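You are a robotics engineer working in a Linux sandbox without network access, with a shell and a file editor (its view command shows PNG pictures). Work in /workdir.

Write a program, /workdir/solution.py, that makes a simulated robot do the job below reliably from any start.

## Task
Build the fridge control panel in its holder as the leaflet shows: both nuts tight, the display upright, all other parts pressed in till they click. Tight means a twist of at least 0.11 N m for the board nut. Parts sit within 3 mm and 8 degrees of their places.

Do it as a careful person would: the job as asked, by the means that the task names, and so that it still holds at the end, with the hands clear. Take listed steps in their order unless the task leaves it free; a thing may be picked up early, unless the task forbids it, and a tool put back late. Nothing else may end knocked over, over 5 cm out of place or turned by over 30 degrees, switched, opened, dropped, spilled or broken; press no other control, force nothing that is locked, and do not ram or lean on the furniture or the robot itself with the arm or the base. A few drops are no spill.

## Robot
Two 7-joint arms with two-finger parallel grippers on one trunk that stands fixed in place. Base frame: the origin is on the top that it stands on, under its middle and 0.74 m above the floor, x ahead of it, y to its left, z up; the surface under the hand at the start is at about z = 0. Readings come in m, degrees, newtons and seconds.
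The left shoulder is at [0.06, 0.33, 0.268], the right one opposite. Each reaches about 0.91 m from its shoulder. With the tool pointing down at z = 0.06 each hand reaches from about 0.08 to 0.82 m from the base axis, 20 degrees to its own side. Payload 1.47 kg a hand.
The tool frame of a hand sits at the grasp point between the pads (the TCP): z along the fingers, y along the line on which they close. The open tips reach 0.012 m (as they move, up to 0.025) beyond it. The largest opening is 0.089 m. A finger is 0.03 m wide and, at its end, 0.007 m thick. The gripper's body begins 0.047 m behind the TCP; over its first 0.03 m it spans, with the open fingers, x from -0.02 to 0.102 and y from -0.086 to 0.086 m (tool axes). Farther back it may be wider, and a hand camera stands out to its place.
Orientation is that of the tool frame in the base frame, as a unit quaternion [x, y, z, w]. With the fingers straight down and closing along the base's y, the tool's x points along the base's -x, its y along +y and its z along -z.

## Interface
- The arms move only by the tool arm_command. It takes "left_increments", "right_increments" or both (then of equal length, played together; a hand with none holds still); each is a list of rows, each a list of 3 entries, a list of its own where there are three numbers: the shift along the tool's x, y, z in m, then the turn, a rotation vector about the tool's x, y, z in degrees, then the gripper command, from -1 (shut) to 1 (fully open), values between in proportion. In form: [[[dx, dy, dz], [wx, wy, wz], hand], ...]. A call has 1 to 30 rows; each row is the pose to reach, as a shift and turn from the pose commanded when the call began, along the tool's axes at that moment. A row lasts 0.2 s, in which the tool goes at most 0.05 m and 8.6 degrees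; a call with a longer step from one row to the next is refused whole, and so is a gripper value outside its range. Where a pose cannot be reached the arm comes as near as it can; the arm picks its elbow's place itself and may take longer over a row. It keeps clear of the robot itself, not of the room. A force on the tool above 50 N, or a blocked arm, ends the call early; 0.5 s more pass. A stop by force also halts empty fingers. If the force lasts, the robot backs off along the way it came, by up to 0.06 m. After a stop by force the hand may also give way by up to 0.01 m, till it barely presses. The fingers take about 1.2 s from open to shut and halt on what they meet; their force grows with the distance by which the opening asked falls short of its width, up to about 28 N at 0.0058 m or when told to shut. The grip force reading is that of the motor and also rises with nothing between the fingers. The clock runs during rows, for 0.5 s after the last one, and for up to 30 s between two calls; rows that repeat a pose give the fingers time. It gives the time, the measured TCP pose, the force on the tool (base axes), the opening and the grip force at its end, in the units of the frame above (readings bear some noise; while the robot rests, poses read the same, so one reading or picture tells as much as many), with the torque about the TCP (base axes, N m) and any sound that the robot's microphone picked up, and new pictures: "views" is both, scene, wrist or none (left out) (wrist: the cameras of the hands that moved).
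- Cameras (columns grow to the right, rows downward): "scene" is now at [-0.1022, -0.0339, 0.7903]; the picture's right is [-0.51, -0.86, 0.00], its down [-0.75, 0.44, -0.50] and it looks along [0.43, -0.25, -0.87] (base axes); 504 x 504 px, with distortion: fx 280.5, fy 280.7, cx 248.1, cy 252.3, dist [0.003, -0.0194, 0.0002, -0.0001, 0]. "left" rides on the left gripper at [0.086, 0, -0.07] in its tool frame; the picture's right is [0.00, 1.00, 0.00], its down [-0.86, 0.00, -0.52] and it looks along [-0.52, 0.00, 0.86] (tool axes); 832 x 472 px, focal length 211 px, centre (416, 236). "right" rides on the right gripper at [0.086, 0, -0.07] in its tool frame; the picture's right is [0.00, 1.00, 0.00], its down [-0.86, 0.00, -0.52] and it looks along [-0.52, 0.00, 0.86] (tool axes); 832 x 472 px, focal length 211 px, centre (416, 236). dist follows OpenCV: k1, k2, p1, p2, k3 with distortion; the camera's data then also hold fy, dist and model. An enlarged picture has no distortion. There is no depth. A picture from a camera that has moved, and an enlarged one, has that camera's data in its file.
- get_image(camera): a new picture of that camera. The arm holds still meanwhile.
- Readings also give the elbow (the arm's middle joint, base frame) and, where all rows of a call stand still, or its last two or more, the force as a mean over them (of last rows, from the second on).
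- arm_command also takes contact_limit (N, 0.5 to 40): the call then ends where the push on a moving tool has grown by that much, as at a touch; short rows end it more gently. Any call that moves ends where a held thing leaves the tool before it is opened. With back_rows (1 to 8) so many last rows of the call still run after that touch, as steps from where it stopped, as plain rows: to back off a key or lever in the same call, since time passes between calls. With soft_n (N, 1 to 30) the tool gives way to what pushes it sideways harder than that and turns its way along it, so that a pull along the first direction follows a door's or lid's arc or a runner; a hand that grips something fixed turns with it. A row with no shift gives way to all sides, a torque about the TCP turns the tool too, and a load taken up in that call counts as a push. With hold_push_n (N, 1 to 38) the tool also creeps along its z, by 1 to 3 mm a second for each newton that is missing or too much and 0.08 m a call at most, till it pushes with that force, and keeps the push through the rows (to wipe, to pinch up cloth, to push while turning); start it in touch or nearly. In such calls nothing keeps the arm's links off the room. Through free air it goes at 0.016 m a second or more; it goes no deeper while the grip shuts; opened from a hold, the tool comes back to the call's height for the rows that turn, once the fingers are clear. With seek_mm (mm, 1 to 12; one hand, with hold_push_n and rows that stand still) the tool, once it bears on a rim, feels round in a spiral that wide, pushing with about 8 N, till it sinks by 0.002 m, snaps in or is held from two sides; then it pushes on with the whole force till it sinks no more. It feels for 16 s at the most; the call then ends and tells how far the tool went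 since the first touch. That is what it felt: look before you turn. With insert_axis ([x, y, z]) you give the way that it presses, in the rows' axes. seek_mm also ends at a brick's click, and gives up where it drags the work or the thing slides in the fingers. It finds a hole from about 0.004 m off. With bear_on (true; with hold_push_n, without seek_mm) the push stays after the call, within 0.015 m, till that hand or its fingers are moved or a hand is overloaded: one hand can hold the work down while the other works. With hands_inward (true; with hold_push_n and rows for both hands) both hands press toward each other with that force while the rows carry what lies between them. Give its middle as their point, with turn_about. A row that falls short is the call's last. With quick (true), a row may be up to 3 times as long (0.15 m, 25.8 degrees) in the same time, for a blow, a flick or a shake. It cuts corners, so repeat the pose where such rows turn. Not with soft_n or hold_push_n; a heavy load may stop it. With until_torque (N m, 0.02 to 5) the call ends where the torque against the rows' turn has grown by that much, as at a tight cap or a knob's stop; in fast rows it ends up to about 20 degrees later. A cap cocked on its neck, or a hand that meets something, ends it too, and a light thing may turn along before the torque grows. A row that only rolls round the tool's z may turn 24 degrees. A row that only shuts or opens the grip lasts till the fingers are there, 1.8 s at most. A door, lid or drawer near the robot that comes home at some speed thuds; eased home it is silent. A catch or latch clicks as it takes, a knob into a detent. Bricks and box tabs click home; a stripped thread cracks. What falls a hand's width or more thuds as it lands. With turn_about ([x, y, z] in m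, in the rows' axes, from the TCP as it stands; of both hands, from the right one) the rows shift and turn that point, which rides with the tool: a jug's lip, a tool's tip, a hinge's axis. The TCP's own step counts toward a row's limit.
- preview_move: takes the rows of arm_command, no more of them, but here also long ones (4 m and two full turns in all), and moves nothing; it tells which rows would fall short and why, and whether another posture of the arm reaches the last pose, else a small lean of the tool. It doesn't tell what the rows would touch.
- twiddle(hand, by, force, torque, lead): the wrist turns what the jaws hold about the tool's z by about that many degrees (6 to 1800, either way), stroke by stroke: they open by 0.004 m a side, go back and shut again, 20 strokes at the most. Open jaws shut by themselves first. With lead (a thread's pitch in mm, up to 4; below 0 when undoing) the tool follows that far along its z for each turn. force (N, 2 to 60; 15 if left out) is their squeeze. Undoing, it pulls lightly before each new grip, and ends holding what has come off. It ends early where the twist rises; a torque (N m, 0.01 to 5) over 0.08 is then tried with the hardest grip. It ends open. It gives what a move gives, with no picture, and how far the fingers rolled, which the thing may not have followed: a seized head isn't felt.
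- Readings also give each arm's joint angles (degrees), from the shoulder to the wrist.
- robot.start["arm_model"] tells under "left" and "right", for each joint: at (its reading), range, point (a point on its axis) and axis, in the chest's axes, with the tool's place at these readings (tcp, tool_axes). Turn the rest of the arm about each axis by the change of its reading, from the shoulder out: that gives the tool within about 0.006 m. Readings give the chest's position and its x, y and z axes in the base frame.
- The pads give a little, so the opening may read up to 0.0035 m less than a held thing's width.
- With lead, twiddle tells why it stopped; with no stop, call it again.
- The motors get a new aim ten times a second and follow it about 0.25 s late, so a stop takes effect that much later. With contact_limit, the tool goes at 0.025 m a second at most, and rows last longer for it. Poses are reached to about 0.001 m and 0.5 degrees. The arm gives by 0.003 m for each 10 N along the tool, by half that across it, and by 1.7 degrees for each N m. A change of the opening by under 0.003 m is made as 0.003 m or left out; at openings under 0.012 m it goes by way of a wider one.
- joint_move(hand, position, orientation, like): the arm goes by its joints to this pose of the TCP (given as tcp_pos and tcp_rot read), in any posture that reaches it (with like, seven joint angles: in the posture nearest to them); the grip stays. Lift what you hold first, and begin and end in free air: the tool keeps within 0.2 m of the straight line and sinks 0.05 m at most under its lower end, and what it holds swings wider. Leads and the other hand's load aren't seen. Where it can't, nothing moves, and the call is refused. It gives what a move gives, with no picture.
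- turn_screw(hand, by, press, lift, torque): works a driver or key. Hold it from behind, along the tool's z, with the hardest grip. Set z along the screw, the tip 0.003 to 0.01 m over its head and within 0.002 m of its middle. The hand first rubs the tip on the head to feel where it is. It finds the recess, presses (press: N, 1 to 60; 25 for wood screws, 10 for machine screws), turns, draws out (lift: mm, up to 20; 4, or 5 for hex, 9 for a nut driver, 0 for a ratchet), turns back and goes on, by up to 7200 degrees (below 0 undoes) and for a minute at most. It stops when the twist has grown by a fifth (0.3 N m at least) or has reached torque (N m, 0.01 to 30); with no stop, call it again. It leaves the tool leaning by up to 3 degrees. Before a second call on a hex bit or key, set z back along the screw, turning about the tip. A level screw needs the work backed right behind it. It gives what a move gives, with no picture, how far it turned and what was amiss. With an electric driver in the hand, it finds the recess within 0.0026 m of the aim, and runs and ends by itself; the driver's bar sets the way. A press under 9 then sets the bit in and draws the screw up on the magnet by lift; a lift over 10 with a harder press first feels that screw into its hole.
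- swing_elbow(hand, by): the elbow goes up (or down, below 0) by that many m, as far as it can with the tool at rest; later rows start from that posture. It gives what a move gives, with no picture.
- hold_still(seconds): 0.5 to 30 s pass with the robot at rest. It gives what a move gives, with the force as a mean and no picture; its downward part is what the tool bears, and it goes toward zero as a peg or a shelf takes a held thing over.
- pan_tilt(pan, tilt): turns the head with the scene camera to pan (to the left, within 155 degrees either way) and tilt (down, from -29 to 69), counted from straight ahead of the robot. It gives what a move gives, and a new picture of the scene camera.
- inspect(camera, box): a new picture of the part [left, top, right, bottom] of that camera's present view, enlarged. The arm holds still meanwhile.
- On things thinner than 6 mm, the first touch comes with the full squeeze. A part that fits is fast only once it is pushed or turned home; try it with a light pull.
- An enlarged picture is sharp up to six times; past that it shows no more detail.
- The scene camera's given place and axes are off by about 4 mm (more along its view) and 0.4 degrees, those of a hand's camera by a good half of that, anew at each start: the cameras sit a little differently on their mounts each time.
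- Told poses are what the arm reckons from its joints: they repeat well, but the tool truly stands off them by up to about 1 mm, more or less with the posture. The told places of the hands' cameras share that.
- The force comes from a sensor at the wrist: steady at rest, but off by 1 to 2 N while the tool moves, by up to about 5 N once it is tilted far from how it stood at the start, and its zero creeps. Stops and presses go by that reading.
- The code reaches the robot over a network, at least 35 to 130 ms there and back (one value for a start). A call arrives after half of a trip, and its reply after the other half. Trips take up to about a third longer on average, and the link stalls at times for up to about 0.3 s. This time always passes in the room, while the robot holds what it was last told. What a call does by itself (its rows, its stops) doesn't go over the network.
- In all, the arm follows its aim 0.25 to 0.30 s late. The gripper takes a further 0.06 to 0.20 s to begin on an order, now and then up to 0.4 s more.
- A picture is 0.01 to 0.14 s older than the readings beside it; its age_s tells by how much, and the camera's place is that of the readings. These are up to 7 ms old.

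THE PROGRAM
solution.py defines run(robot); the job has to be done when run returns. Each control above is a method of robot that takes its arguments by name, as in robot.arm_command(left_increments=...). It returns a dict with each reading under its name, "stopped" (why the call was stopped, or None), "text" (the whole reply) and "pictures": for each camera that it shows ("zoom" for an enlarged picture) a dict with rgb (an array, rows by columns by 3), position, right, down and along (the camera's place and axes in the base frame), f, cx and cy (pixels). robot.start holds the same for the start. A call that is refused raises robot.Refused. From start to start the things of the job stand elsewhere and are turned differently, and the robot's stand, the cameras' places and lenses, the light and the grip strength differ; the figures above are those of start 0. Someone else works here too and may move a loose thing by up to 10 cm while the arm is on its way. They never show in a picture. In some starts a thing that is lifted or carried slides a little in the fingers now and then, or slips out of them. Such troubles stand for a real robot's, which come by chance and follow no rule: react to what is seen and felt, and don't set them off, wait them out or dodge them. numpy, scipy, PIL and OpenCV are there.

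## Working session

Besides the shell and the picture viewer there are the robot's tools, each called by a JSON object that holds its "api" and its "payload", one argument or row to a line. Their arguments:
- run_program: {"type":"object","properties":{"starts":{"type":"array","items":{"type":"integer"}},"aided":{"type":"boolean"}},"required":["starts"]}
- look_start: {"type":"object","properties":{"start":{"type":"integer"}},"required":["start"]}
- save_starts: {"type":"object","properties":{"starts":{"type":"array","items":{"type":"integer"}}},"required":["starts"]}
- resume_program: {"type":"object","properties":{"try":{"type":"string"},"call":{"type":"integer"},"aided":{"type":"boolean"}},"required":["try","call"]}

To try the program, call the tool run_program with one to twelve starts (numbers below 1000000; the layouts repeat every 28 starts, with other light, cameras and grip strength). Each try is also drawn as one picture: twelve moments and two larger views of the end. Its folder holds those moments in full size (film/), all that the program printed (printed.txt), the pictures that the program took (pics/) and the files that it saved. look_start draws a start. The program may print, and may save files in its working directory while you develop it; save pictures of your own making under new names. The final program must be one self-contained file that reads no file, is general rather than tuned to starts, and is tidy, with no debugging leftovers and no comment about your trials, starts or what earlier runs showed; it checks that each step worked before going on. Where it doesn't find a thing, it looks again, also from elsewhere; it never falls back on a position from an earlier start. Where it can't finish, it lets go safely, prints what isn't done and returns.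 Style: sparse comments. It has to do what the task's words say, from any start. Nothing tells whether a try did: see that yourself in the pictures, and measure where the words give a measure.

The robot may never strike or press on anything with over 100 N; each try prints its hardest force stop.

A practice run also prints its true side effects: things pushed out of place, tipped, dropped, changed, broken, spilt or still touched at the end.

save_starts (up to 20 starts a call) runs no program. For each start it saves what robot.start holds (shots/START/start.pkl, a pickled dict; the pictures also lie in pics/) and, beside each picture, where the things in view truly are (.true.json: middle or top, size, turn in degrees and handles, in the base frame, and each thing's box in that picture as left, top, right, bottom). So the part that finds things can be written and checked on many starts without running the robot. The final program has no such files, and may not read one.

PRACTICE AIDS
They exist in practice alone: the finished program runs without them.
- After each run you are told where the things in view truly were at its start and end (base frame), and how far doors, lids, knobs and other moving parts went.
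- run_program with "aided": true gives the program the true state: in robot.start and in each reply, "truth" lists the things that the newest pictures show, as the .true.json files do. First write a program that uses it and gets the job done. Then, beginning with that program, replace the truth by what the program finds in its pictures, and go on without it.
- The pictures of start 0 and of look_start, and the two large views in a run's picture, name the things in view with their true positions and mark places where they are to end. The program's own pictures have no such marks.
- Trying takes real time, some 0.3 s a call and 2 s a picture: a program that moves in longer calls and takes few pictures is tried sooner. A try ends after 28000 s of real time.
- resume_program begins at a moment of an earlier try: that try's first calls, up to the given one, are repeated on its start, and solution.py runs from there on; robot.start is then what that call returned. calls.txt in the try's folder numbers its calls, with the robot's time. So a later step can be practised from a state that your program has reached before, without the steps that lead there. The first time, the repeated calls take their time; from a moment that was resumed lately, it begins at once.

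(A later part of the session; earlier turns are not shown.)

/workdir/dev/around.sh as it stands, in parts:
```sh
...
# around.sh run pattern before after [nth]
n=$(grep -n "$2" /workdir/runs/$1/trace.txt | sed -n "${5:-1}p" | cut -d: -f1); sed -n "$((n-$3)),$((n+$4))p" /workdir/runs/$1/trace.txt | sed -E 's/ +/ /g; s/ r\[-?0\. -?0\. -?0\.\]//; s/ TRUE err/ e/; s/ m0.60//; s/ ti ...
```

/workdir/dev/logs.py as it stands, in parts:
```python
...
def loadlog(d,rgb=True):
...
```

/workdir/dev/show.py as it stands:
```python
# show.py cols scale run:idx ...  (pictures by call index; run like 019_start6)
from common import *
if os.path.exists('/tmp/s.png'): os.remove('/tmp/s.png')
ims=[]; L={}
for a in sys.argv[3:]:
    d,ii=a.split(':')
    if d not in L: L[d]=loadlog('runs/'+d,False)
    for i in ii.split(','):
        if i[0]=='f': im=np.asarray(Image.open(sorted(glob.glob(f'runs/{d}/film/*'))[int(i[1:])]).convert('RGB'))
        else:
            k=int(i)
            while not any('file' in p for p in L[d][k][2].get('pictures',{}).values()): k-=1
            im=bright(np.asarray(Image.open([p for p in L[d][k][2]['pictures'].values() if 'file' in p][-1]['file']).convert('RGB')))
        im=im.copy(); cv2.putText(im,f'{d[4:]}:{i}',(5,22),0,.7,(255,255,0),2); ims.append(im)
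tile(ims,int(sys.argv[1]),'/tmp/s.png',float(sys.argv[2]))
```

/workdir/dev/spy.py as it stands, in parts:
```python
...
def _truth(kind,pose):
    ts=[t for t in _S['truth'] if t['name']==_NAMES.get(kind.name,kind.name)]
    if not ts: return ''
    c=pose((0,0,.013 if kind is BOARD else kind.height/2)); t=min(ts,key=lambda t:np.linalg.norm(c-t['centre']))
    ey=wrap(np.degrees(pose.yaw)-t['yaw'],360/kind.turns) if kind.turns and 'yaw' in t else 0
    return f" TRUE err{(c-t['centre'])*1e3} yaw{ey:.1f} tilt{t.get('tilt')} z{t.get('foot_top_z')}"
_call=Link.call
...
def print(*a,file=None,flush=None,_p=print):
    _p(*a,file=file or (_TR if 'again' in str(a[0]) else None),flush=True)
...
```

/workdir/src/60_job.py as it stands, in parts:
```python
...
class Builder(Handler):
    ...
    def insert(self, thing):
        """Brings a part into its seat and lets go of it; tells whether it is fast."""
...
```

```bash
cd /workdir && cat src/40_bench.py src/15_find.py
```

```text
# ---------------------------------------------------------------- getting to know the bench

LOOKOUTS = [  # x, distance from the wall, z, heading, lean
    (0.28, 0.2, 0.28, 180, 0.35), (0.28, 0.5, 0.28, 180, 0.35), (0.41, 0.5, 0.28, 180, 0), (0.41, 0.2, 0.28, 180, 0),
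    (0.42, 0.3, 0.22, 90, 0), (0.42, 0.42, 0.22, -90, 0), (0.27, 0.55, 0.22, 90, 0), (0.27, 0.2, 0.22, 0, 0),
    (0.27, 0.4, 0.22, -90, 0)]
FUSE_IN_REST = Pose((0, 0, 11.8 * MM))


class Bench(Pilot):
    """What stands where."""

    def __init__(self, robot):
        super().__init__(robot)
        self.holder, self.board, self.cover = Thing(HOLDER, fitted=True), Thing(BOARD), Thing(COVER)
        self.fuse_rest, self.fuse = Thing(FUSE_REST), Thing(FUSE)
        self.display, self.relay, self.buzzer = Thing(DISPLAY), Thing(RELAY), Thing(BUZZER)
        self.nuts, self.caps = [Thing(NUT), Thing(NUT)], [Thing(kind) for kind in CAPS]
        self.things = [self.holder, self.board, self.cover, self.fuse_rest, self.fuse, self.display, self.relay,
                       *self.nuts, *self.caps, self.buzzer]
        self.wall = self.leaflet = self.clutter = None
        self.last_seen = {}
        self.unseen = []  # blocks for what the board has hidden
        self.ghosts = []  # what was taken for a thing from afar and was none
        self.active = self.left

    @property
    def area(self):
        return (0.03, self.wall + 0.005), (0.64, self.wall + 0.75)

    def furnish(self):
        """Sets the room's blocks; what has not been seen yet counts as taken."""
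        bench, wall = Block.between((-1, -2, -1), (2, 2, -0.002)), Block.between((-2, -3, -1), (2, self.wall, 2))
        self.room = [bench, wall, *STAND]
        if self.leaflet is None:
            self.room += [Block.between((0.56, -2, 0), (2, 2, 2)), Block.between((0.13, -2, 0), (2, 2, 0.16))]
            return
        beyond = self.area[1][1]
        self.room += [Block.between((-0.215, 0, -0.06), (0.215, 0.31, 0.002), self.leaflet @ LEAFLET_LEAN),
                      Block.between((self.leaflet.p[0] + 0.15, -2, 0), (2, 2, 2)),
                      Block.between((0.15, beyond + 0.02, 0), (2, 2, 0.16)),
                      Block.between((self.leaflet.p[0] - 0.02, beyond - 0.02, 0), (2, 2, 0.3))]

    def prepare(self):
        self.wall = find_wall(self.right.view(self.right.first))
        if self.wall is None:
            self.wall = find_wall(self.right.enlarge((0, 0), (500, 280)))
        if self.wall is None:
            raise GiveUp('the edge of the bench is not in sight')
        self.furnish()
        for arm in (self.left, self.right):
            arm.tint = bench_tint(arm.view(arm.first), self.wall)
            if not arm.calibrate():
                self.go(arm, [Pose(arm.tool.p + (0, 0.03, 0.02), tool_down(np.pi, (0.4, 0)))])
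                if not arm.calibrate():
                    raise GiveUp(f'the {arm.side} camera does not show its fingers')
        self.use(self.right)
        self.survey()

    def park(self, arm):
        ys = (0.33,) if arm is self.left else (self.wall + 0.13, self.wall + 0.18)
        self.go(arm, [Pose((x, y, 0.42), tool_down(np.pi)) for x in (0.33, 0.42) for y in ys])

    def use(self, arm):
        if arm is not self.active:
            self.park(self.active)
            self.active = arm

    def lookouts(self, near=None):
        """Pictures of the bench from above, those from near a pose first."""
        self.use(self.right)
        poses = [Pose((x, self.wall + y, z), tool_down(np.radians(heading), (lean, 0)))
                 for x, y, z, heading, lean in LOOKOUTS]
        if near is not None:
            poses[:4] = sorted(poses[:4], key=lambda pose: np.linalg.norm((pose.p - near.p)[:2]))
        for pose in poses:
            self.right.set_grip(FULL_OPENING)
            try:
                self.go(self.right, [pose, pose.shifted((0.03, 0, 0.03))])
            except Trouble:
                continue
            yield self.right.enlarge((156, 0), (676, 295)).behind([(Balls(self.left.balls()), Pose())])

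    def screened(self, views, margin=4, skip=()):
        """The views without the arms' feet, the leaflet and the things that are known."""
        screens = [(thing.kind.screen(margin), thing.pose) for thing in self.known(skip)]
        foot = Shape().solid(circle(0, 0, 140, 12), -1, 20)
        screens += [(foot, Pose(arm.chain.shoulder * [1, 1, 0])) for arm in (self.left, self.right)]
        if self.leaflet:
            screens.append((Shape().solid(rectangle(0, 150, 430, 300), 0, 300), self.leaflet))
        return [view.behind(screens) for view in views]

    def detect(self, views, thing, least):
        if thing is self.fuse and self.fuse_rest.pose:
            pose, fit = refine(views, FUSE, self.fuse_rest.pose @ FUSE_IN_REST, 2.5 * MM)
            if fit.score > 0.4 or not thing.strayed:
                thing.pose = pose
                return
        views = self.screened(views, skip=self.things if thing.kind.long else ())
        for level in (0, 0.02) if thing.strayed and thing.kind.long else [0]:
            found, worth = find(views, thing.forms, *self.area, level)
            if worth > least:
                (thing.kind, thing.pose), least = found, worth

    def detect_on_top(self, views, thing, least):
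        """Looks for a small thing on the long ones."""
        long = [other for other in self.known() if other.kind.long]
        views = self.screened(views, skip=long)
        for other in [other for other in long if not other.fitted] + [other for other in long if other.fitted][-1:]:
            corners = other.pose(other.kind.corners(0.03))
            level = other.pose.p[2] + other.kind.height + 6 * MM * (other is self.holder)
            found, worth = find(views, thing.forms, corners.min(0), corners.max(0), level)
            if worth > least:
                (thing.kind, thing.pose), least = found, worth

    def survey(self):
        views = []
        for view in self.lookouts():
            views.append(view)
            if len(views) < 4:
                continue
            if not self.holder.pose:
                self.detect(views, self.holder, 0.25)
                if not self.holder.pose:
                    continue
            self.leaflet = self.leaflet or find_leaflet(views[2:], self.holder.pose)
            for thing in self.things:
                if not thing.pose:
                    self.detect(views, thing, 0.2 if thing.kind.long else 0.28)
            if self.leaflet and all(thing.pose for thing in self.things):
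                break
        if not self.leaflet:
            raise GiveUp('the holder or the leaflet is not in sight')
        self.clutter = Clutter(self.screened(views, 8), *self.area)
        self.unseen = [Block(self.board.pose, np.array([0.15, 0.03, 0.03]))] if self.board.pose else []
        self.furnish()

    def bears(self, thing, foot):
        """Whether there is something at a place on which a thing could lie."""
        return foot[2] < 0.015 or block_gaps(np.r_[foot, 0][None], self.blocks([thing]))[0] < 0.008

    def examine(self, thing, near, radius=0.04):
        """Looks round a pose from two places above it; tells whether the thing is there, and notes how it lies."""
        self.use(self.right)
        arm, views = self.right, []
        spot = Pose.flat(*near.p[:2], min(near.p[2], 0.03), 0)
        poses = [Pose(spot.p + EZ * (height + 0.6 * radius), tool_down(yaw)) @ Pose(-EX * (ahead - 0.45 * radius))
                 for height, ahead in ((0.08, 0.085), (0.13, 0.1), (0.13, 0.04)) for yaw in np.arange(8) * np.pi / 4]
        for _ in range(2):
            with contextlib.suppress(Trouble):
                self.go(arm, poses)
            views.append(arm.look(spot(np.c_[circle(0, 0, 2 * radius + 0.03, 8), np.zeros(8)])).behind(self.ghosts))
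            poses = [arm.tool @ Pose(aside) for aside in (0.05 * EY, -0.05 * EY, 0.05 * EX)]
        bases = [other for other in self.things if other.kind.long or other in (thing, self.fuse_rest)]
        views = self.screened(views, 1, bases)
        found = find_near(views, thing.forms, near, radius, lambda foot: self.bears(thing, foot))
        if found:
            thing.kind, thing.pose = found
            if thing.kind.tipping and abs(wrap(thing.pose.yaw - near.yaw)) > np.pi / 2:
                thing.pose = thing.pose @ HALF_TURN
        return bool(found)

    def search(self, thing):
        """Looks for a thing that is not where it was: close round the place where it was lost, then from higher up."""
        near, long = self.last_seen.get(thing), thing.kind.long
        thing.strayed = True
        if near and not long and self.examine(thing, near, 0.09):
            return
        views, dismissed = [], list(self.ghosts)
        for view in self.lookouts(near):
            views.append(view)
            if thing is self.fuse:
                self.detect(views, self.fuse_rest, 0.35)
            least = 0.4 if len(views) < 4 else 0.2 if len(views) < 8 else 0.12
            for _ in range(2 * (len(views) > long)):
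                screens = dismissed + [(self.clutter, Pose())] * (len(views) < 7 and not long)
                fresh = [view.behind(screens) for view in views]
                self.detect(fresh, thing, least)
                if not thing.pose and not long and len(views) > 3:
                    self.detect_on_top(fresh, thing, least)
                if not thing.pose:
                    break
                guess, thing.pose = thing.pose, thing.pose if long else None
                if long or self.examine(thing, guess):
                    return
                dismissed.append((thing.kind.screen(4), guess))
        failure, self.ghosts = Trouble if self.ghosts else GiveUp, []
        raise failure(f'the {thing.kind.name} is nowhere to be seen')

    def close_view(self, arm, points, skip):
        """A picture of points, without what other things hide."""
        near = [thing for thing in self.known(skip)
                if thing.kind.long or np.linalg.norm(thing.pose.p - points[0]) < 0.2]
        return arm.look(points).behind([(thing.kind.shape, thing.pose) for thing in near])

    def free_spots(self, thing, count):
        """Bare places of the bench near a thing, where the right hand works with ease."""
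        low, high = self.area
        spots = ground(np.arange(0.12, 0.48, 0.01), np.arange(low[1] + 0.07, high[1] - 0.05, 0.01), 0).reshape(-1, 3)
        blocks = self.room[1:] + self.unseen + self.blocks([thing])
        gaps = np.minimum(self.clutter.gap(spots), block_gaps(np.c_[spots + EZ * MM, np.zeros(len(spots))], blocks))
        gaps -= thing.kind.size[0] * MM / 2
        radius, stretch = (np.linalg.norm((spots - arm.chain.shoulder)[:, :2], axis=1)
                           for arm in (self.right, self.active))
        cost = np.linalg.norm(spots - thing.pose.p, axis=1) + 8 * np.maximum(0.035 - gaps, 0)
        cost += 5 * np.maximum(0.27 - radius, 0) + 5 * np.maximum(stretch - 0.6, 0)
        chosen = []
        for spot in spots[gaps > 0.012][np.argsort(cost[gaps > 0.012])]:
            if len(chosen) < count and all(np.linalg.norm(spot - other) > 0.05 for other in chosen):
                chosen.append(spot)
        return chosen


# ---------------------------------------------------------------- finding things on the bench

def ground(xs, ys, z):
    return np.stack([*np.meshgrid(xs, ys, indexing='ij'), np.full((len(xs), len(ys)), z)], -1)


def bench_tint(view, wall):
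    points = ground(np.arange(0.1, 0.5, 0.005), np.arange(wall + 0.03, wall + 0.65, 0.005), 0)
    return grey_tint(view.sample(view.project(points))[view.shows(points)])


def find_wall(view):
    """The y of the foot of the wall on the right: a long straight step from light to dark."""
    ys = np.arange(-0.3, -0.95, -0.002)
    points = ground(np.arange(0, 0.56, 0.01), ys, 0)
    light, seen = np.log(view.sample(view.project(points)).mean(2) + 8), view.shows(points)
    seen = seen[:, :-5] & seen[:, 5:]
    votes = (np.clip((light[:, :-5] - light[:, 5:]) / 0.2, 0, 1) * seen).sum(0)
    long = np.flatnonzero(votes > np.maximum(0.8 * seen.sum(0), 24))
    return ys[long[0]] - 0.012 if len(long) else None


def find_leaflet(views, holder):
    """The foot of the leaflet, which stands behind the holder."""
    search = [(0.021, 0.003), (0.045, 0.003), (0.14, 0.02)]
    fits = [fit_pose(views, LEAFLET, Pose.flat(holder.p[0] + x, holder.p[1] + y, 0, -np.pi / 2),
                     spread=(0.05, 0.1, 0.2), search=search, reach=(3 * MM, 2 * MM))
            for x in (0.18, 0.22, 0.26) for y in (-0.085, 0, 0.085)]
    pose, fit = max(fits, key=lambda found: found[1].score)
    return pose if fit.score > 0.3 else None


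def plan(views, xs, ys, z, measure, frame=Pose()):
    """A measure of the colours on a level plane of a frame, as a mean over the views that see each spot."""
    points = frame(ground(xs, ys, z))
    total, weights = np.zeros((2, len(xs), len(ys)), np.float32)
    for view in views:
        weight = cv2.resize(view.shows(points[::3, ::3]).astype(np.float32), (len(ys), len(xs)))
        weight /= ((points - view.camera.p) ** 2).sum(-1) ** 2
        total += weight * measure(view.sample(view.project(points)), xs[1] - xs[0])
        weights += weight
    return total / (weights + 1e-6)


def stencil(kind, yaw, cell):
    """Positive on a thing's footprint, negative round it."""
    half = np.array(kind.size[:2]) / 2
    span = int((np.hypot(*half) + 14) * MM / cell)
    local = ground(*[np.arange(-span, span + 1) * cell / MM] * 2, 0) @ turn(EZ * yaw)
    beyond = (np.abs(local[..., :2]) - half).max(-1) if kind.turns else np.linalg.norm(local, axis=-1) - half[0]
    core = (beyond < 0) & (beyond > -(kind.rim or 99))
    ring = ((beyond > 5) & (beyond < 12)) | ((kind.rim > 0) & (beyond < -kind.rim - 6))
    return (core / core.sum() - ring / ring.sum()).astype(np.float32)


def candidates(views, kind, low, high, level):
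    """Poses at which the views show a patch of the thing's colour and size, with their strength."""
    cell = (3 if kind.long else 2) * MM
    xs, ys = np.arange(low[0], high[0], cell), np.arange(low[1], high[1], cell)
    fused = plan(views, xs, ys, level + 0.012 * kind.propped + kind.height * (0.8 if kind.long else 0.5), kind.likeness)
    yaws = np.radians(np.arange(0, 180 / max(kind.turns / 2, 1), 2 if kind.long else 15) if kind.turns else [0])
    scores = np.array([cv2.filter2D(fused, -1, stencil(kind, yaw, cell), borderType=cv2.BORDER_CONSTANT)
                       for yaw in yaws])
    best = scores.max(0)
    for _ in range(5):
        i, j = np.unravel_index(best.argmax(), best.shape)
        if best[i, j] < 0.12:
            return
        yield Pose.flat(xs[i], ys[j], level, yaws[scores[:, i, j].argmax()]), best[i, j]
        best[np.hypot(*np.meshgrid(xs - xs[i], ys - ys[j], indexing='ij')) < 0.3 * sum(kind.size[:2]) * MM + 0.008] = 0


def propped(views, kind, pose):
    """Lifts and pitches a long thing till its colour matches in all views."""
    weights = stencil(kind, 0, 3 * MM)
    xs, used = (np.arange(len(weights)) - len(weights) // 2) * 3 * MM, weights.any(0)

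    def posed(x):
        return pose @ Pose(x[:3] * 0.012, turn(EZ * x[3] * 0.07) @ turn(EY * x[4] * 0.07))

    def mismatch(x):
        return -(plan(views, xs, xs[used], kind.height, kind.likeness, posed(x)) * weights[:, used]).sum()

    simplex = np.vstack([np.zeros(5), np.eye(5)]) + [0, 0, 1, 0, 0]
    options = {'initial_simplex': simplex, 'xatol': 0.03}
    return posed(minimize(mismatch, simplex[0], method='Nelder-Mead', options=options).x)


def refine(views, kind, pose, slack):
    """Fits a thing that lies within slack of a pose."""
    if not kind.long:
        search = [(slack, 0.7 * MM)] * 2 + [(min(40 * slack, 0.2) * bool(kind.turns), 0.04)]
        return fit_pose(views, kind.shape, pose, FLAT, (2 * slack, 2 * slack, 0.2 if kind.turns else 1e-6), search)
    free, spread = (FREE, (0.02, 0.02, 0.01, 0.15, 0.05, 0.05)) if kind.propped else (FLAT, (0.02, 0.02, 0.05))
    spans = {0: (2 * slack, MM), 1: (slack, MM), 5: (5 * slack, 0.006)}
    search = [spans.get(axis, (0, 1)) for axis in free]
    return fit_pose(views, kind.shape, pose, free, spread, search, Pose.flat(*pose.p, pose.yaw), reach=LONG_REACH)


def fit_between_pads(view, kind, pose, along, down):
    """Fits a small thing in the grip, which may be off by so much along the pads and in height."""
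    search = [(1.5 * along, 0.5 * MM), (0, 1), (1.5 * down, 0.5 * MM), (0, 1)]
    return fit_pose([view], kind.shape, pose, LEVEL, (along, 0.5 * MM, down, 0.01 if kind.turns else 1e-6), search,
                    Pose.flat(*pose.p, pose.yaw))


def lies(kind, pose):
    """The ways in which a thing may lie on a patch."""
    yaws = {1: (0, np.pi), 4: (0, 0.4, 0.8, 1.2)}.get(kind.turns, [0])
    if kind.tipping and kind.turns:
        yaws = np.radians(np.arange(0, 360 / kind.turns, 30))
    rolls = (0, 0.35, -0.35) if kind.propped else [0]
    return [pose @ Pose(R=turn(EZ * yaw) @ turn(EX * roll)) for yaw in yaws for roll in rolls]


def best_fit(views, guesses, slack):
    """The kind, pose and fit of the best guess, each being a kind and a pose; a near tie goes to the first."""
    fits = [(kind, *refine(views, kind, pose, slack)) for kind, pose in guesses]
    merits = np.array([fit.score + 0.3 * fit.share(MARK) for *_, fit in fits])
    merits += [0.04 * (kind is fits[0][0]) + 0.04 * (abs(wrap(pose.yaw - fits[0][1].yaw)) < 0.3)
               for kind, pose, _ in fits]
    return fits[merits.argmax()]


def find(views, forms, low, high, level=0.0):
    """The form and the pose of the best match for a thing in an area, and how good it is."""
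    found, worth = None, 0.0
    for patch, strength in candidates(views, forms[0], low, high, level):
        if strength * 0.9 > worth:
            if forms[0].propped:
                patch = propped(views, forms[0], patch)
            kind, pose, fit = best_fit(views, [(form, pose) for form in forms for pose in lies(form, patch)], 5 * MM)
            if fit.score > 0.4 and strength * fit.score > worth:
                found, worth = (kind, pose), strength * fit.score
    return found, worth


def find_near(views, forms, near, radius, bears):
    """The form and the pose of a small thing that two close views show near a pose, at whatever height."""
    patches = [(patch, strength) for level in np.arange(0, 0.06, 0.006)
               for patch, strength in candidates(views, forms[0], near.p - radius, near.p + radius, level)
               if bears(patch.p)]
    found, worth = None, 0.2
    for patch, strength in [(near, 0.3)] + sorted(patches, key=lambda each: -each[1])[:24]:
        if strength * 0.9 > worth:
            kind, pose, _ = best_fit(views, [(form, pose) for form in forms for pose in lies(form, patch)], 5 * MM)
            pose, fit = fit_pose(views, kind.shape, pose, LEVEL, (0.003, 0.003, 0.003, 0.05 if kind.turns else 1e-6))
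            if fit.score > 0.55 and strength * fit.score > worth:
                found, worth = (kind, pose.shifted(-EZ * pose.p[2] * (pose.p[2] < 2.5 * MM))), strength * fit.score
    return found


class Clutter:
    """How far each spot of the bench is from anything that does not look like bare bench."""
    CELL = 3 * MM

    def __init__(self, views, low, high):
        def odd(rgb, _cell):
            light = np.log(rgb.mean(2) + 10)
            return np.clip(np.maximum(hue_of(rgb)[1] / 0.04, np.abs(light - cv2.blur(light, (7, 7))) / 0.07) - 1, 0, 1)

        self.low = np.array(low)
        share = plan(views, np.arange(low[0], high[0], self.CELL), np.arange(low[1], high[1], self.CELL), 0.004, odd)
        taken = cv2.morphologyEx((share > 0.45).astype(np.uint8), cv2.MORPH_OPEN, np.ones((2, 2)))
        self.gaps = cv2.distanceTransform(1 - taken, cv2.DIST_L2, 5) * self.CELL

    def gap(self, points):
        cells = np.rint((points[..., :2] - self.low) / self.CELL).astype(int)
        cells = np.clip(cells, 0, np.subtract(self.gaps.shape, 1))
        return self.gaps[cells[..., 0], cells[..., 1]]

    def hides(self, _eye, points):
        return self.gap(points) == 0
```

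```bash
cd /workdir && cat > /tmp/a.py <<'E'
import sys; sys.path.insert(0,'dev')
from rp import *
L=loadlog('/workdir/runs/036_start283')
for k in (495,496,497,498,499,500,501,503,505,508,513,514,515,516,519,524):
    r=L[k][2]
    t=[x for x in (r.get('truth') or []) if x['name']=='buzzer']
    print(k,L[k][0],np.round(r.get('right_tcp_pos',[0]),4),r.get('right_opening'),[ (x.get('middle'),x.get('turn')) for x in t])
E
python /tmp/a.py; python dev/show.py 3 0.6 036_start283:495,503,505,508,515,519
```

```text
495 inspect [0] None [(None, None)]
496 arm_command [0.3037 0.0633 0.0511] 0.0288 [(None, None)]
497 arm_command [0.3034 0.0633 0.051 ] 0.0288 [(None, None)]
498 arm_command [0.3035 0.0637 0.0334] 0.0288 [(None, None)]
499 arm_command [0.3035 0.0637 0.0333] 0.0 [(None, None)]
500 arm_command [0.3035 0.0637 0.0333] 0.0288 [(None, None)]
501 arm_command [0.3034 0.0635 0.0965] 0.0288 [(None, None)]
503 inspect [0] None [(None, None)]
505 inspect [0] None [(None, None)]
508 inspect [0] None [(None, None)]
513 arm_command [0.3963 0.0319 0.0372] 0.0288 [(None, None)]
514 arm_command [0.3963 0.032  0.0373] 0.016 [(None, None)]
515 inspect [0] None [(None, None)]
516 arm_command [0.3958 0.0319 0.0971] 0.016 [(None, None)]
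519 inspect [0] None [(None, None)]
524 inspect [0] None [(None, None)]
```

View /tmp/s.png

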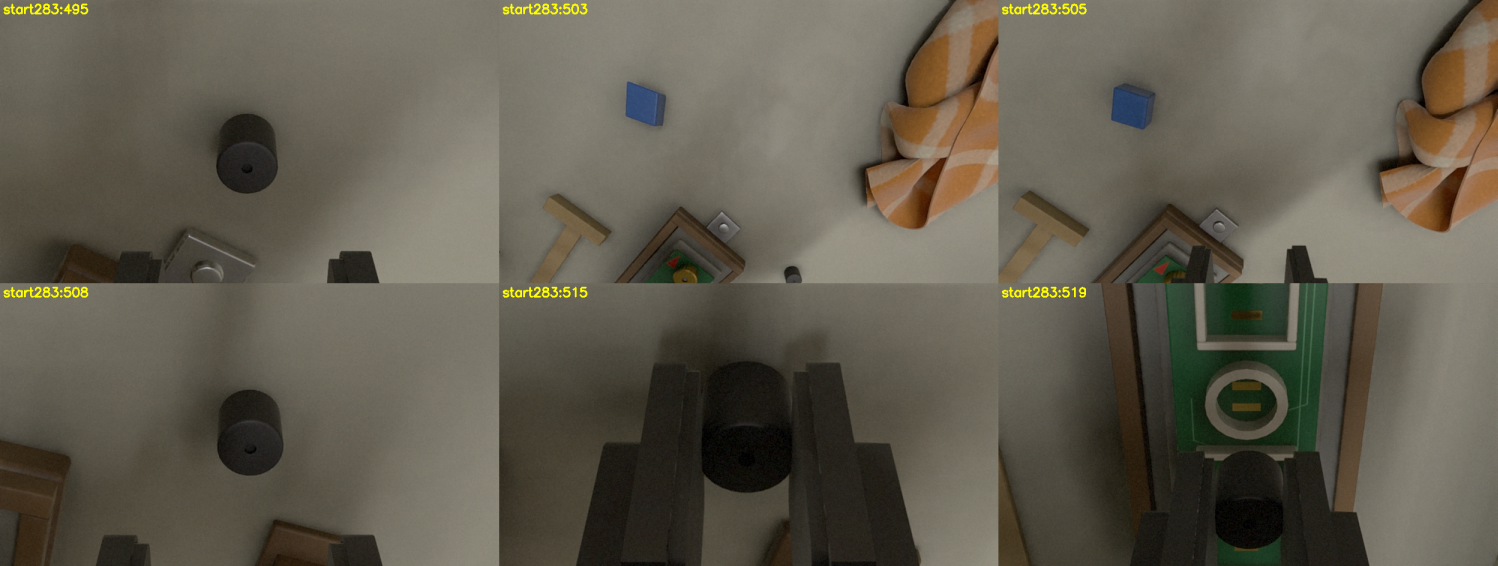

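```bash
cd /workdir && grep -H "Trying again" runs/03[0-6]*/trace.txt | sed 's/.*Trying again: //' | sed -E 's/(orange|blue|green) //' | sort | uniq -c | sort -rn | head -40; grep -l "askew" runs/0[23]*/trace.txt
```

```text
    144 the back plate is not in sight.
     27 the display is hard to get at.
     19 the fuse sits askew.
     19 the cap is out of reach.
     13 the cap is hard to get at.
     13 the cap does not go into its place.
     11 the nut is not where it was seen.
     10 the right arm was stopped on its way.
     10 the cover does not click.
      9 the buzzer is not where it was seen.
      8 the buzzer does not click.
      7 the display is not where it was seen.
      6 there is no free way for the right arm.
      6 the cap is not where it was seen.
      5 the place of the fuse is not in sight.
      5 the nut is not in the fingers.
      5 the fuse is out of reach.
      5 the display is out of reach.
      5 the cap is not in the fingers.
      5 the buzzer has moved.
      4 the fingers do not get round the cap.
      4 the display does not go into its place.
      4 the display does not click.
      4 the board is not in the fingers.
      3 the fuse does not click.
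      3 the fingers do not get round the display.
      3 the display has moved.
      3 the cover is not where it was seen.
      3 the cover is not in the fingers.
      3 the cap is nowhere to be seen.
      3 the buzzer is out of reach.
      2 the right hand has met something.
      2 the right hand does not get to its place.
      2 the relay is not where it was seen.
      2 the cap sits askew.
      1 the relay does not go into its place.
      1 the nut needs another grip.
      1 the nut is nowhere to be seen.
      1 the fuse is not in the fingers.
      1 the fuse does not go into its place.
runs/029_start13/trace.txt
runs/030_start110/trace.txt
runs/030_start91/trace.txt
runs/031_start110/trace.txt
runs/031_start98/trace.txt
runs/036_start283/trace.txt
```

```bash
cd /workdir && grep -v stroke runs/036_start280/trace.txt | sed -E 's/ +/ /g; s/ r\[-?0\. -?0\. -?0\.\]//; s/ TRUE err/ e/; s/ m0.60//; s/ tilt0.0//; s/fit (measure_)?//; s/\[ /[/g' | cut -c1-170 | grep -B4 -A2 "stopped on its way\.$" | head -70
```

```text
 86 t137 sink 0.5 of 18 F[0.1 -0.1 0.3]
 89 t141 take == nut right g20@0,0,13 o19.4 lean0 q[-35. -26. -12. 166. -8. 40. -99.]
 90 t142 STOP joint_move stopped (right hand): the held thing left the tool; the commanded pose is now the measured one
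 90 t142 RAISE Trouble the right arm was stopped on its way
Trying again: the right arm was stopped on its way.
 92 t145 fell_home False
 96 t148 examine 0.09 1s nut [281.9 -489. 0. ] e[0.9 -0. -0.5] yaw0.0 tilt0 z[0.0, 0.011]
--
 904 t1427 sink 0.0 of 18 F[-0.5 -0.4 0.1]
 907 t1431 take == green cap right g15@0,0,13 o14.8 lean0 q[4. -10. 1. 150. 0. 40. 79.]
 908 t1433 STOP joint_move stopped (right hand): the held thing left the tool; the commanded pose is now the measured one
 908 t1433 RAISE Trouble the right arm was stopped on its way
Trying again: the right arm was stopped on its way.
 909 t1435 fell_home False
 913 t1438 examine 0.09 2s green cap [316.6 -277.2 42. ] e[-60.4 48.8 42. ] yaw0.0 tilt91 z[-0.003, 0.018]
--
1080 t1711 sink -0.4 of 18 F[-1. -0.8 0.2]
1082 t1715 take == green cap right g15@0,0,13 o14.8 lean58 q[36. 24. -18. 121. -30. 84. 152.]
1084 t1722 STOP joint_move stopped (right hand): the held thing left the tool; the commanded pose is now the measured one
1084 t1722 RAISE tip_over Trouble the right arm was stopped on its way
Trying again: the right arm was stopped on its way.
1086 t1725 fell_home False
1091 t1731 examine 0.09 2s green cap/inverted [405.3 -350.2 0. ] e[0.3 -2.2 0. ] yaw0.0 tilt0 z[0.0, 0.016]
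--
1133 t1821 sink -0.7 of 18 F[0. -0.1 -0.1]
1135 t1825 take == green cap right g15@-2.5000000000000018,0,13 o14.8 lean58 q[-20. 9. -1. 142. 57. 72. -151.]
1136 t1831 STOP joint_move stopped (right hand): the held thing left the tool; the commanded pose is now the measured one
1136 t1831 RAISE tip_over Trouble the right arm was stopped on its way
Trying again: the right arm was stopped on its way.
1138 t1834 fell_home False
1142 t1837 examine 0.09 2s green cap [373.1 -332.4 0. ] e[0.1 -0.4 0. ] yaw0.0 tilt0 z[0.0, 0.016]
```

```bash
cd /workdir && grep -v stroke runs/036_start280/trace.txt | sed -E 's/ +/ /g; s/ r\[-?0\. -?0\. -?0\.\]//; s/ TRUE err/ e/; s/ m0.60//; s/ tilt0.0//; s/fit (measure_)?//; s/\[ /[/g' | cut -c1-150 | awk '($1+0>=908 && $1+0<=1085)' | grep -v "sink\|base board\|base cover" | head -70
```

```text
 908 t1433 STOP joint_move stopped (right hand): the held thing left the tool; the commanded pose is now the measured one
 908 t1433 RAISE Trouble the right arm was stopped on its way
 909 t1435 fell_home False
 913 t1438 examine 0.09 2s green cap [316.6 -277.2 42. ] e[-60.4 48.8 42. ] yaw0.0 tilt91 z[-0.003, 0.018]
 913 t1438 search green cap [316.6 -277.2 42. ] e[-60.4 48.8 42. ] yaw0.0 tilt91 z[-0.003, 0.018]
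 916 t1443 best sight green cap s0.55 n31 d[1. -4.5 0. ] e[-59.4 44.3 42. ] yaw0.0 tilt91 z[-0.003, 0.018]
 924 t1454 RAISE take Trouble the green cap is not where it was seen
 925 t1456 fell_home False
 929 t1458 examine 0.09 2s green cap/lying [315.9 -280.9 53.3] e[-61.1 45.1 52.8] yaw14.5 tilt91 z[-0.003, 0.018]
 929 t1458 search green cap/lying [315.9 -280.9 53.3] e[-61.1 45.1 52.8] yaw14.5 tilt91 z[-0.003, 0.018]
 932 t1469 best sight green cap/lying s0.28 n64 d[1.1 -3.4 0. ] e[-60. 41.7 52.8] yaw20.9 tilt91 z[-0.003, 0.018]
 932 t1469 RAISE take Trouble the green cap is not where it was seen
 932 t1469 fell_home False
 936 t1472 examine 0.09 2s green cap/lying [378.2 -326.2 0. ] e[1.2 -0.2 -0.5] yaw91.2 tilt91 z[-0.003, 0.018]
 936 t1472 search green cap/lying [378.2 -326.2 0. ] e[1.2 -0.2 -0.5] yaw91.2 tilt91 z[-0.003, 0.018]
 939 t1479 best sight green cap/lying s0.92 n66 d[0.2 -0.6 0. ] e[1.3 -0.8 -0.5] yaw91.2 tilt91 z[-0.003, 0.018]
 945 t1490 take == green cap right g15@0,0,13 o14.8 lean0 q[-1. -17. 2. 157. 1. 40. 14.]
 954 t1506 put_down 
 959 t1518 best sight green cap/lying s0.76 n66 d[-1.3 2.2 0. ] e[-0.3 0.2 -0.5] yaw91.5 tilt91 z[-0.003, 0.018]
 963 t1528 take == green cap right g15@-2.5000000000000018,0,13 o14.8 lean58 q[-15. 25. -9. 117. 34. 92. -160.]
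 971 t1549 tip_over 
 976 t1555 examine 0.04 2s green cap [400.1 -425.6 0. ] e[0.1 -1.6 0. ] yaw0.0 tilt180 z[0.0, 0.016]
 979 t1561 best sight green cap s0.83 n66 d[0.4 0.4 0. ] e[0.5 -1.2 0. ] yaw0.0 tilt180 z[0.0, 0.016]
 984 t1570 take == green cap right g15@0,0,13 o14.8 lean0 q[-14. -11. -2. 151. -0. 40. 90.]
 986 t1571 measure_hold green cap s0.00 hold[-1.4 -0. 33.2] e[0.6 0.4 0.1] yaw0.0 tilt180 z[0.074, 0.09]
 986 t1571 aim pin/plate s0.52 n17 d[0.2 -0.9 0. ] 
 988 t1573 measure_hold green cap s0.00 hold[-1.4 -0. 33.2] e[0.4 -0.1 -0.5] yaw0.0 tilt180 z[0.056, 0.072]
 997 t1581 measure_hold green cap s0.00 hold[-1.4 -0. 33.2] e[0.8 0. 0.7] yaw0.0 tilt180 z[0.055, 0.072]
1008 t1592 measure_hold green cap s0.00 hold[-1.4 -0. 33.2] e[0.7 0.3 0.2] yaw0.0 tilt180 z[0.056, 0.072]
1015 t1599 measure_hold green cap s0.00 hold[-1.4 -0. 33.2] e[0.3 0.3 0.2] yaw0.0 tilt180 z[0.056, 0.072]
1019 t1620 SEEK green cap 17.3s moved [1.3 -2.8 -0.1] F [1.6 0.2 6.7] None 
1020 t1620 after e[0.9 0.3 0.1] yaw0.0 tilt179 z[0.052, 0.068]
1025 t1624 measure_hold green cap s0.00 hold[-1.4 -0. 33.2] e[0.1 -0. 0.2] yaw0.0 tilt180 z[0.055, 0.071]
1035 t1634 measure_hold green cap s0.00 hold[-1.4 -0. 33.2] e[0.4 -0.7 0.3] yaw0.0 tilt180 z[0.055, 0.071]
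1044 t1643 measure_hold green cap s0.00 hold[-1.4 -0. 33.2] e[0.9 0. -0.1] yaw0.0 tilt179 z[0.056, 0.072]
1053 t1651 measure_hold green cap s0.00 hold[-1.4 -0. 33.2] e[0.8 -0.2 0.3] yaw0.0 tilt180 z[0.055, 0.071]
1060 t1675 SEEK green cap 17.3s moved [3.6 -0.5 0. ] F [-1.2 1.3 7.2] None 
1061 t1675 after e[1. 0.6 0.2] yaw0.0 tilt180 z[0.052, 0.068]
1062 t1676 RAISE Misfit the green cap does not go into its place
1069 t1693 put_down 
1073 t1696 examine 0.04 1s green cap/inverted [401. -376.1 0. ] e[1. -2.1 0. ] yaw0.0 tilt180 z[0.0, 0.016]
1078 t1706 best sight green cap/inverted s0.86 n66 d[-1. -0.6 0. ] e[-0. -2.7 0. ] yaw0.0 tilt180 z[0.0, 0.016]
1082 t1715 take == green cap right g15@0,0,13 o14.8 lean58 q[36. 24. -18. 121. -30. 84. 152.]
1084 t1722 STOP joint_move stopped (right hand): the held thing left the tool; the commanded pose is now the measured one
1084 t1722 RAISE tip_over Trouble the right arm was stopped on its way
```

```bash
cd /workdir && cat src/14_kinds.py src/35_pilot.py
```

```text
def hue_of(rgb):
    """Hue in degrees from red toward yellow, and saturation."""
    red, green, blue = np.moveaxis(rgb / (rgb.sum(-1, keepdims=True) + 15), -1, 0)
    across, along = (red + green) / 2 - blue, 0.866 * (red - green)
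    return np.degrees(np.arctan2(across, along)), np.hypot(across, along)


def coloured(hue, width, strong, too_strong=9.0):
    def likeness(rgb, _cell):
        found, saturation = hue_of(rgb)
        match = np.exp(-(wrap(found - hue, 360) / width) ** 2 - (saturation / too_strong) ** 4)
        return match * np.clip(1.4 * saturation / strong - 0.4, 0, 1)
    return likeness


def black(rgb, cell):
    light = rgb.mean(2) + 5
    around = cv2.morphologyEx(light, cv2.MORPH_CLOSE, np.ones((int(0.02 / cell) * 2 + 1,) * 2))
    return np.clip(np.log(around / light) / 0.7 - 0.15, 0, 1) * np.clip(2 - hue_of(rgb)[1] / 0.09, 0, 1)


def cream(rgb, _cell):
    hue, saturation = hue_of(rgb)
    return np.clip(saturation * np.sin(np.radians(hue)) / 0.035, -1, 1.3) * np.exp(-(saturation / 0.08) ** 4)


def digits(rgb, cell):
    dark = black(rgb, cell)
    return np.minimum(dark + 2 * cv2.blur(dark, (9, 9)) * coloured(140, 30, 0.08)(rgb, cell), 1)


def white(rgb, _cell):
    light = rgb.mean(2) + 5
    around = cv2.morphologyEx(light, cv2.MORPH_OPEN, np.ones((7, 7)))
    return np.clip(np.log(light / around) / 0.3, 0, 1) * np.clip(2 - hue_of(rgb)[1] / 0.04, 0, 1)


STANCES = (  # of the hand: lean in degrees and sideways shift in mm; the plainest first
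    [(0, 0)], [(25, 0)], [(-20, 0)], [(0, 11), (0, -11)], [(45, 0), (-35, 0)], [(53, 0), (61, 0)])
UPRIGHT, STEEP = STANCES[:1], ([(0, 0)], [(10, 0), (-10, 0)])


@dataclass(frozen=True)
class Grip:
    """The width between the pads, their place along a thing and the height of their tips, in mm.

    heading: 0 across the thing, 90 from end to end. spare: by how much the fingers open wider.
    levels: the hand stays upright, and a thing that lies aslant turns level between the pads.
    stances: those in which the grip is firm.
    """
    width: float
    along: float
    tip: float
    heading: float = 0
    spare: float = 13
    levels: bool = False
    stances: tuple = STANCES


@dataclass(eq=False)
class Kind:
    """A sort of thing; all lengths are in mm.

    turns: in how many ways it looks the same, 0 if round. rim: the wall of a hollow thing.
    propped: it may lie on something, aslant. boxes: their place along it and size, if one box is too coarse.
    tipping: the grip by which a thing that has fallen over is given a quarter turn.
    """
    name: str
    shape: Shape
    size: tuple
    likeness: object
    turns: int = 0
    grips: list = ()
    rim: float = 0.0
    propped: bool = False
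    boxes: tuple = ()
    tipping: Grip = None

    @property
    def long(self):
        return self.size[0] > 100

    @property
    def height(self):
        return self.size[2] * MM

    def corners(self, more=0.0):
        length, width = np.array(self.size[:2]) * MM / 2 + more
        return np.array(list(itertools.product((-length, length), (-width, width), (0, self.height))))

    def screen(self, more):
        length, width, height = self.size
        return Shape().solid(rectangle(0, 0, length + 2 * more, width + 2 * more), -1, height + more / 2)


def quarter_turns(kind, count):
    """How a thing stands on the bench after quarter turns, each of which takes its +x side down."""
    R = turn(EY * count * np.pi / 2)
    return Pose(EZ * (np.abs(R[2]) @ kind.size) * MM / 2, R) @ Pose(-EZ * kind.height / 2)


def fallen(kind, count):
    """A small thing that has gone over its long edge: by two quarter turns it is upside down, by three on its side."""
    across = Pose(R=turn(EZ * np.pi / 2))
    frame = quarter_turns(replace(kind, size=np.abs(across.R) @ kind.size), count) @ across
    length, width, height = np.abs(frame.R) @ kind.size
    shape = Shape(kind.shape.spacing).add(kind.shape, frame).done()
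    grips = [Grip(width, 0, height / 2 - 3.5), Grip(length, 0, height / 2 - 3.5, 90)]
    if count == 2:
        turns, tipping = kind.turns and max(kind.turns, 2), Grip(width, 0, height - 5.5)
    else:
        turns, tipping = 1, Grip(width, 5.5 - length / 2, height / 2)
    return Kind(kind.name, shape, (length, width, height), kind.likeness, turns, grips, tipping=tipping)


HOLDER = Kind('holder', holder_shape(), (342, 78, 20), coloured(50, 20, 0.07, 0.2), 1, rim=8,
              boxes=((0, 342, 78, 20), (0, 310, 47, 26), (0, 380, 22, 5), (-138, 6, 6, 39), (138, 6, 6, 39)))
BOARD_GRIPS = [  # by the display's socket, the relay's socket, the switches and their stems
    Grip(30.1, 4, 3), Grip(26.1, -62, 3, stances=STEEP),
    Grip(11.5, 65, 3, stances=UPRIGHT), Grip(11.5, 91, 3, stances=UPRIGHT), Grip(11.5, 78, 3, stances=STEEP),
    Grip(5, 65, 12, levels=True, stances=UPRIGHT), Grip(5, 91, 12, levels=True, stances=UPRIGHT),
    Grip(5, 52, 12, levels=True), Grip(5, 104, 12, levels=True)]
BOARD = Kind('board', board_shape(), (300, 42, 2), coloured(177, 22, 0.1), 1, BOARD_GRIPS,
             propped=True, boxes=((0, 300, 42, 2), (78, 64, 12, 26), (-98, 41, 14, 14), (-18, 114, 30, 7)))
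COVER = Kind('cover', cover_shape(), (320, 56, 34), cream, 1, [Grip(56, along, 21) for along in (0, -70, 70)])
FUSE_REST = Kind('fuse rest', fuse_rest_shape(), (50, 30, 14), coloured(50, 20, 0.07, 0.18), 2,
                 boxes=((0, 50, 30, 3), (0, 32, 22, 14)))
FUSE = Kind('fuse', fuse_shape(), (32, 6.2, 6), white, 2, [Grip(6.2, 0, -0.5), Grip(32, 0, -0.5, 90)])
DISPLAY = Kind('display', display_shape(), (48, 24, 18), digits, 1, [Grip(24, 0, 8), Grip(48, 0, 8, 90)])
RELAY = Kind('relay', relay_shape(), (20, 20, 18), coloured(-104, 9, 0.2), 4, [Grip(20, 0, 8)])
BUZZER = Kind('buzzer', round_shape(16, 17, -BRIGHT, 0.35), (16, 16, 17), black, 0, [Grip(16, 0, 8)])
NUT = Kind('nut', nut_shape(), (20, 20, 11), coloured(71, 9, 0.2), 0, [Grip(20, 0, 3)])
CAPS = [Kind(f'{name} cap', round_shape(15, 15.3, colour, 0), (15, 15, 16), likeness, 0, [Grip(15, 0, 8.5)])
        for name, colour, likeness in (('orange', ORANGE, coloured(52, 11, 0.25)),
                                       ('blue', BLUE, coloured(-117, 9, 0.2)),
                                       ('green', GREEN, coloured(150, 18, 0.16)))]
FORMS = {kind.name: (kind, fallen(kind, 3), fallen(kind, 2)) for kind in (DISPLAY, RELAY, BUZZER, NUT, *CAPS)}
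PROPPED_COVER = replace(COVER, propped=True)
PLATE, NUT_PAIR, LEAFLET = plate_shape(), nut_pair_shape(), leaflet_shape()
STUD = Shape(1.0).prism(circle(0, 0, 5.1, 24), 0, 10.3, -GREEN, foot=False, bevel=0.2).done()
STEM = Shape(1.0).patch(circle(0, 0, 5, 24), 0, BRIGHT).done()
HALF_TURN = Pose(R=turn(EZ * np.pi))


@dataclass(eq=False)
class Thing:
    """pose is None while its place is not known; grip is the one in use.

    fitted: it is part of the panel. strayed: it has been lost from sight, so it may have tumbled.
    """
    kind: Kind
    pose: Pose = None
    grip: Grip = None
    fitted: bool = False
    strayed: bool = False

    @property
    def width(self):
        return self.grip.width * MM

    @property
    def opening(self):
        return self.width + self.grip.spare * MM

    @property
    def pinched(self):
        """Its pose once the pads have shut on it: they take away a slight roll, and any in a grip that levels."""
        if not self.kind.propped or self.pose.tilt > 0.14 and not self.grip.levels:
            return self.pose
        pivot = EZ * (self.grip.tip + 7) * MM * self.grip.levels
        return self.pose @ Pose(pivot, turn(EX * -np.arcsin(self.pose.R[2, 1]))) @ Pose(-pivot)

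    @property
    def forms(self):
        """The ways in which it may stand; only the display shows whether it is upside down."""
        if self.strayed and self.kind is COVER:
            return [PROPPED_COVER]
        if not self.strayed or self.kind.name not in FORMS:
            return [self.kind]
        upright, lying, inverted = FORMS[self.kind.name]
        if upright is DISPLAY:
            return [upright, lying, inverted]
        return [inverted if self.kind is inverted else upright, lying]

    def blocks(self):
        boxes = self.kind.boxes or [(0, *self.kind.size)]
        return [Block(self.pose @ Pose((x * MM, 0, size[2] * MM / 2)), np.array(size) * MM / 2) for x, *size in boxes]


class Pilot:
    """Moves the arms clear of the room, the things on the bench and each other."""

    def __init__(self, robot):
        self.link = Link(robot)
        self.left, self.right = Arm(self.link, 'left'), Arm(self.link, 'right')
        self.random = np.random.default_rng(1)
        self.room, self.things = [], []

    def known(self, skip=()):
        return [thing for thing in self.things if thing.pose and thing not in skip]

    def blocks(self, skip=()):
        return [block for thing in self.known(skip) for block in thing.blocks()]

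    def other(self, arm):
        return self.left if arm is self.right else self.right

    def space(self, arm, skip=(), opening=None, load=None, air=0.0):
        """The arm's free space; with air, it is for travel and keeps above what may lie about unseen."""
        blocks = self.blocks(skip) + [Block.between((0.13, -2, 0), (2, 2, 0.022))] * bool(air)
        opening = arm.opening if opening is None else opening
        return Space(arm.chain, self.room, blocks, self.other(arm).balls(), opening, load, air)

    def drive(self, arm, space, postures, check, stride=0.6):
        """Goes through postures, in short strides where a long one is refused; tells whether the way stayed free."""
        for posture in postures:
            begin = arm.joints
            count = int(space.distance(begin, posture) / stride) + 1
            for k in range(1, count + 1):
                aim = begin + (posture - begin) * k / count
                if not space.passable(arm.joints, aim, min(0, *space.clearance(np.array([arm.joints, aim]))) - 3 * MM):
                    return False
                try:
                    arm.swing(aim)
                except Refusal:
                    if stride < 0.2 or not self.drive(arm, space, [aim], check, 0.13):
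                        space.barred.append(((arm.joints + aim) / 2, 0.4 * space.distance(arm.joints, aim)))
                        return False
                check()
        return True

    def travel(self, arm, space, goals, check=lambda: None):
        """Goes to the first of the postures to which there is a way; returns its index."""
        tried = []
        for index, goal in enumerate(goals):
            if len(tried) < 5 and all(space.distance(goal, before) > 0.3 for before in tried):
                tried.append(goal)
                for _ in range(8):
                    route = space.route(arm.joints, goal, self.random)
                    if route is None:
                        break
                    if self.drive(arm, space, route, check):
                        return index
        raise NoWay(f'there is no free way for the {arm.side} arm')

    def go(self, arm, poses):
        """Takes the empty hand to one of the tool poses."""
        space = self.space(arm, air=0.008)
        postures = space.postures(poses, arm.joints)[0]
        if not len(postures):
            raise Trouble(f'a place is out of reach of the {arm.side} arm')
        cost = space.strain(postures) + 0.5 * space.distance(postures, arm.joints)
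        self.travel(arm, space, postures[np.argsort(cost)])
```

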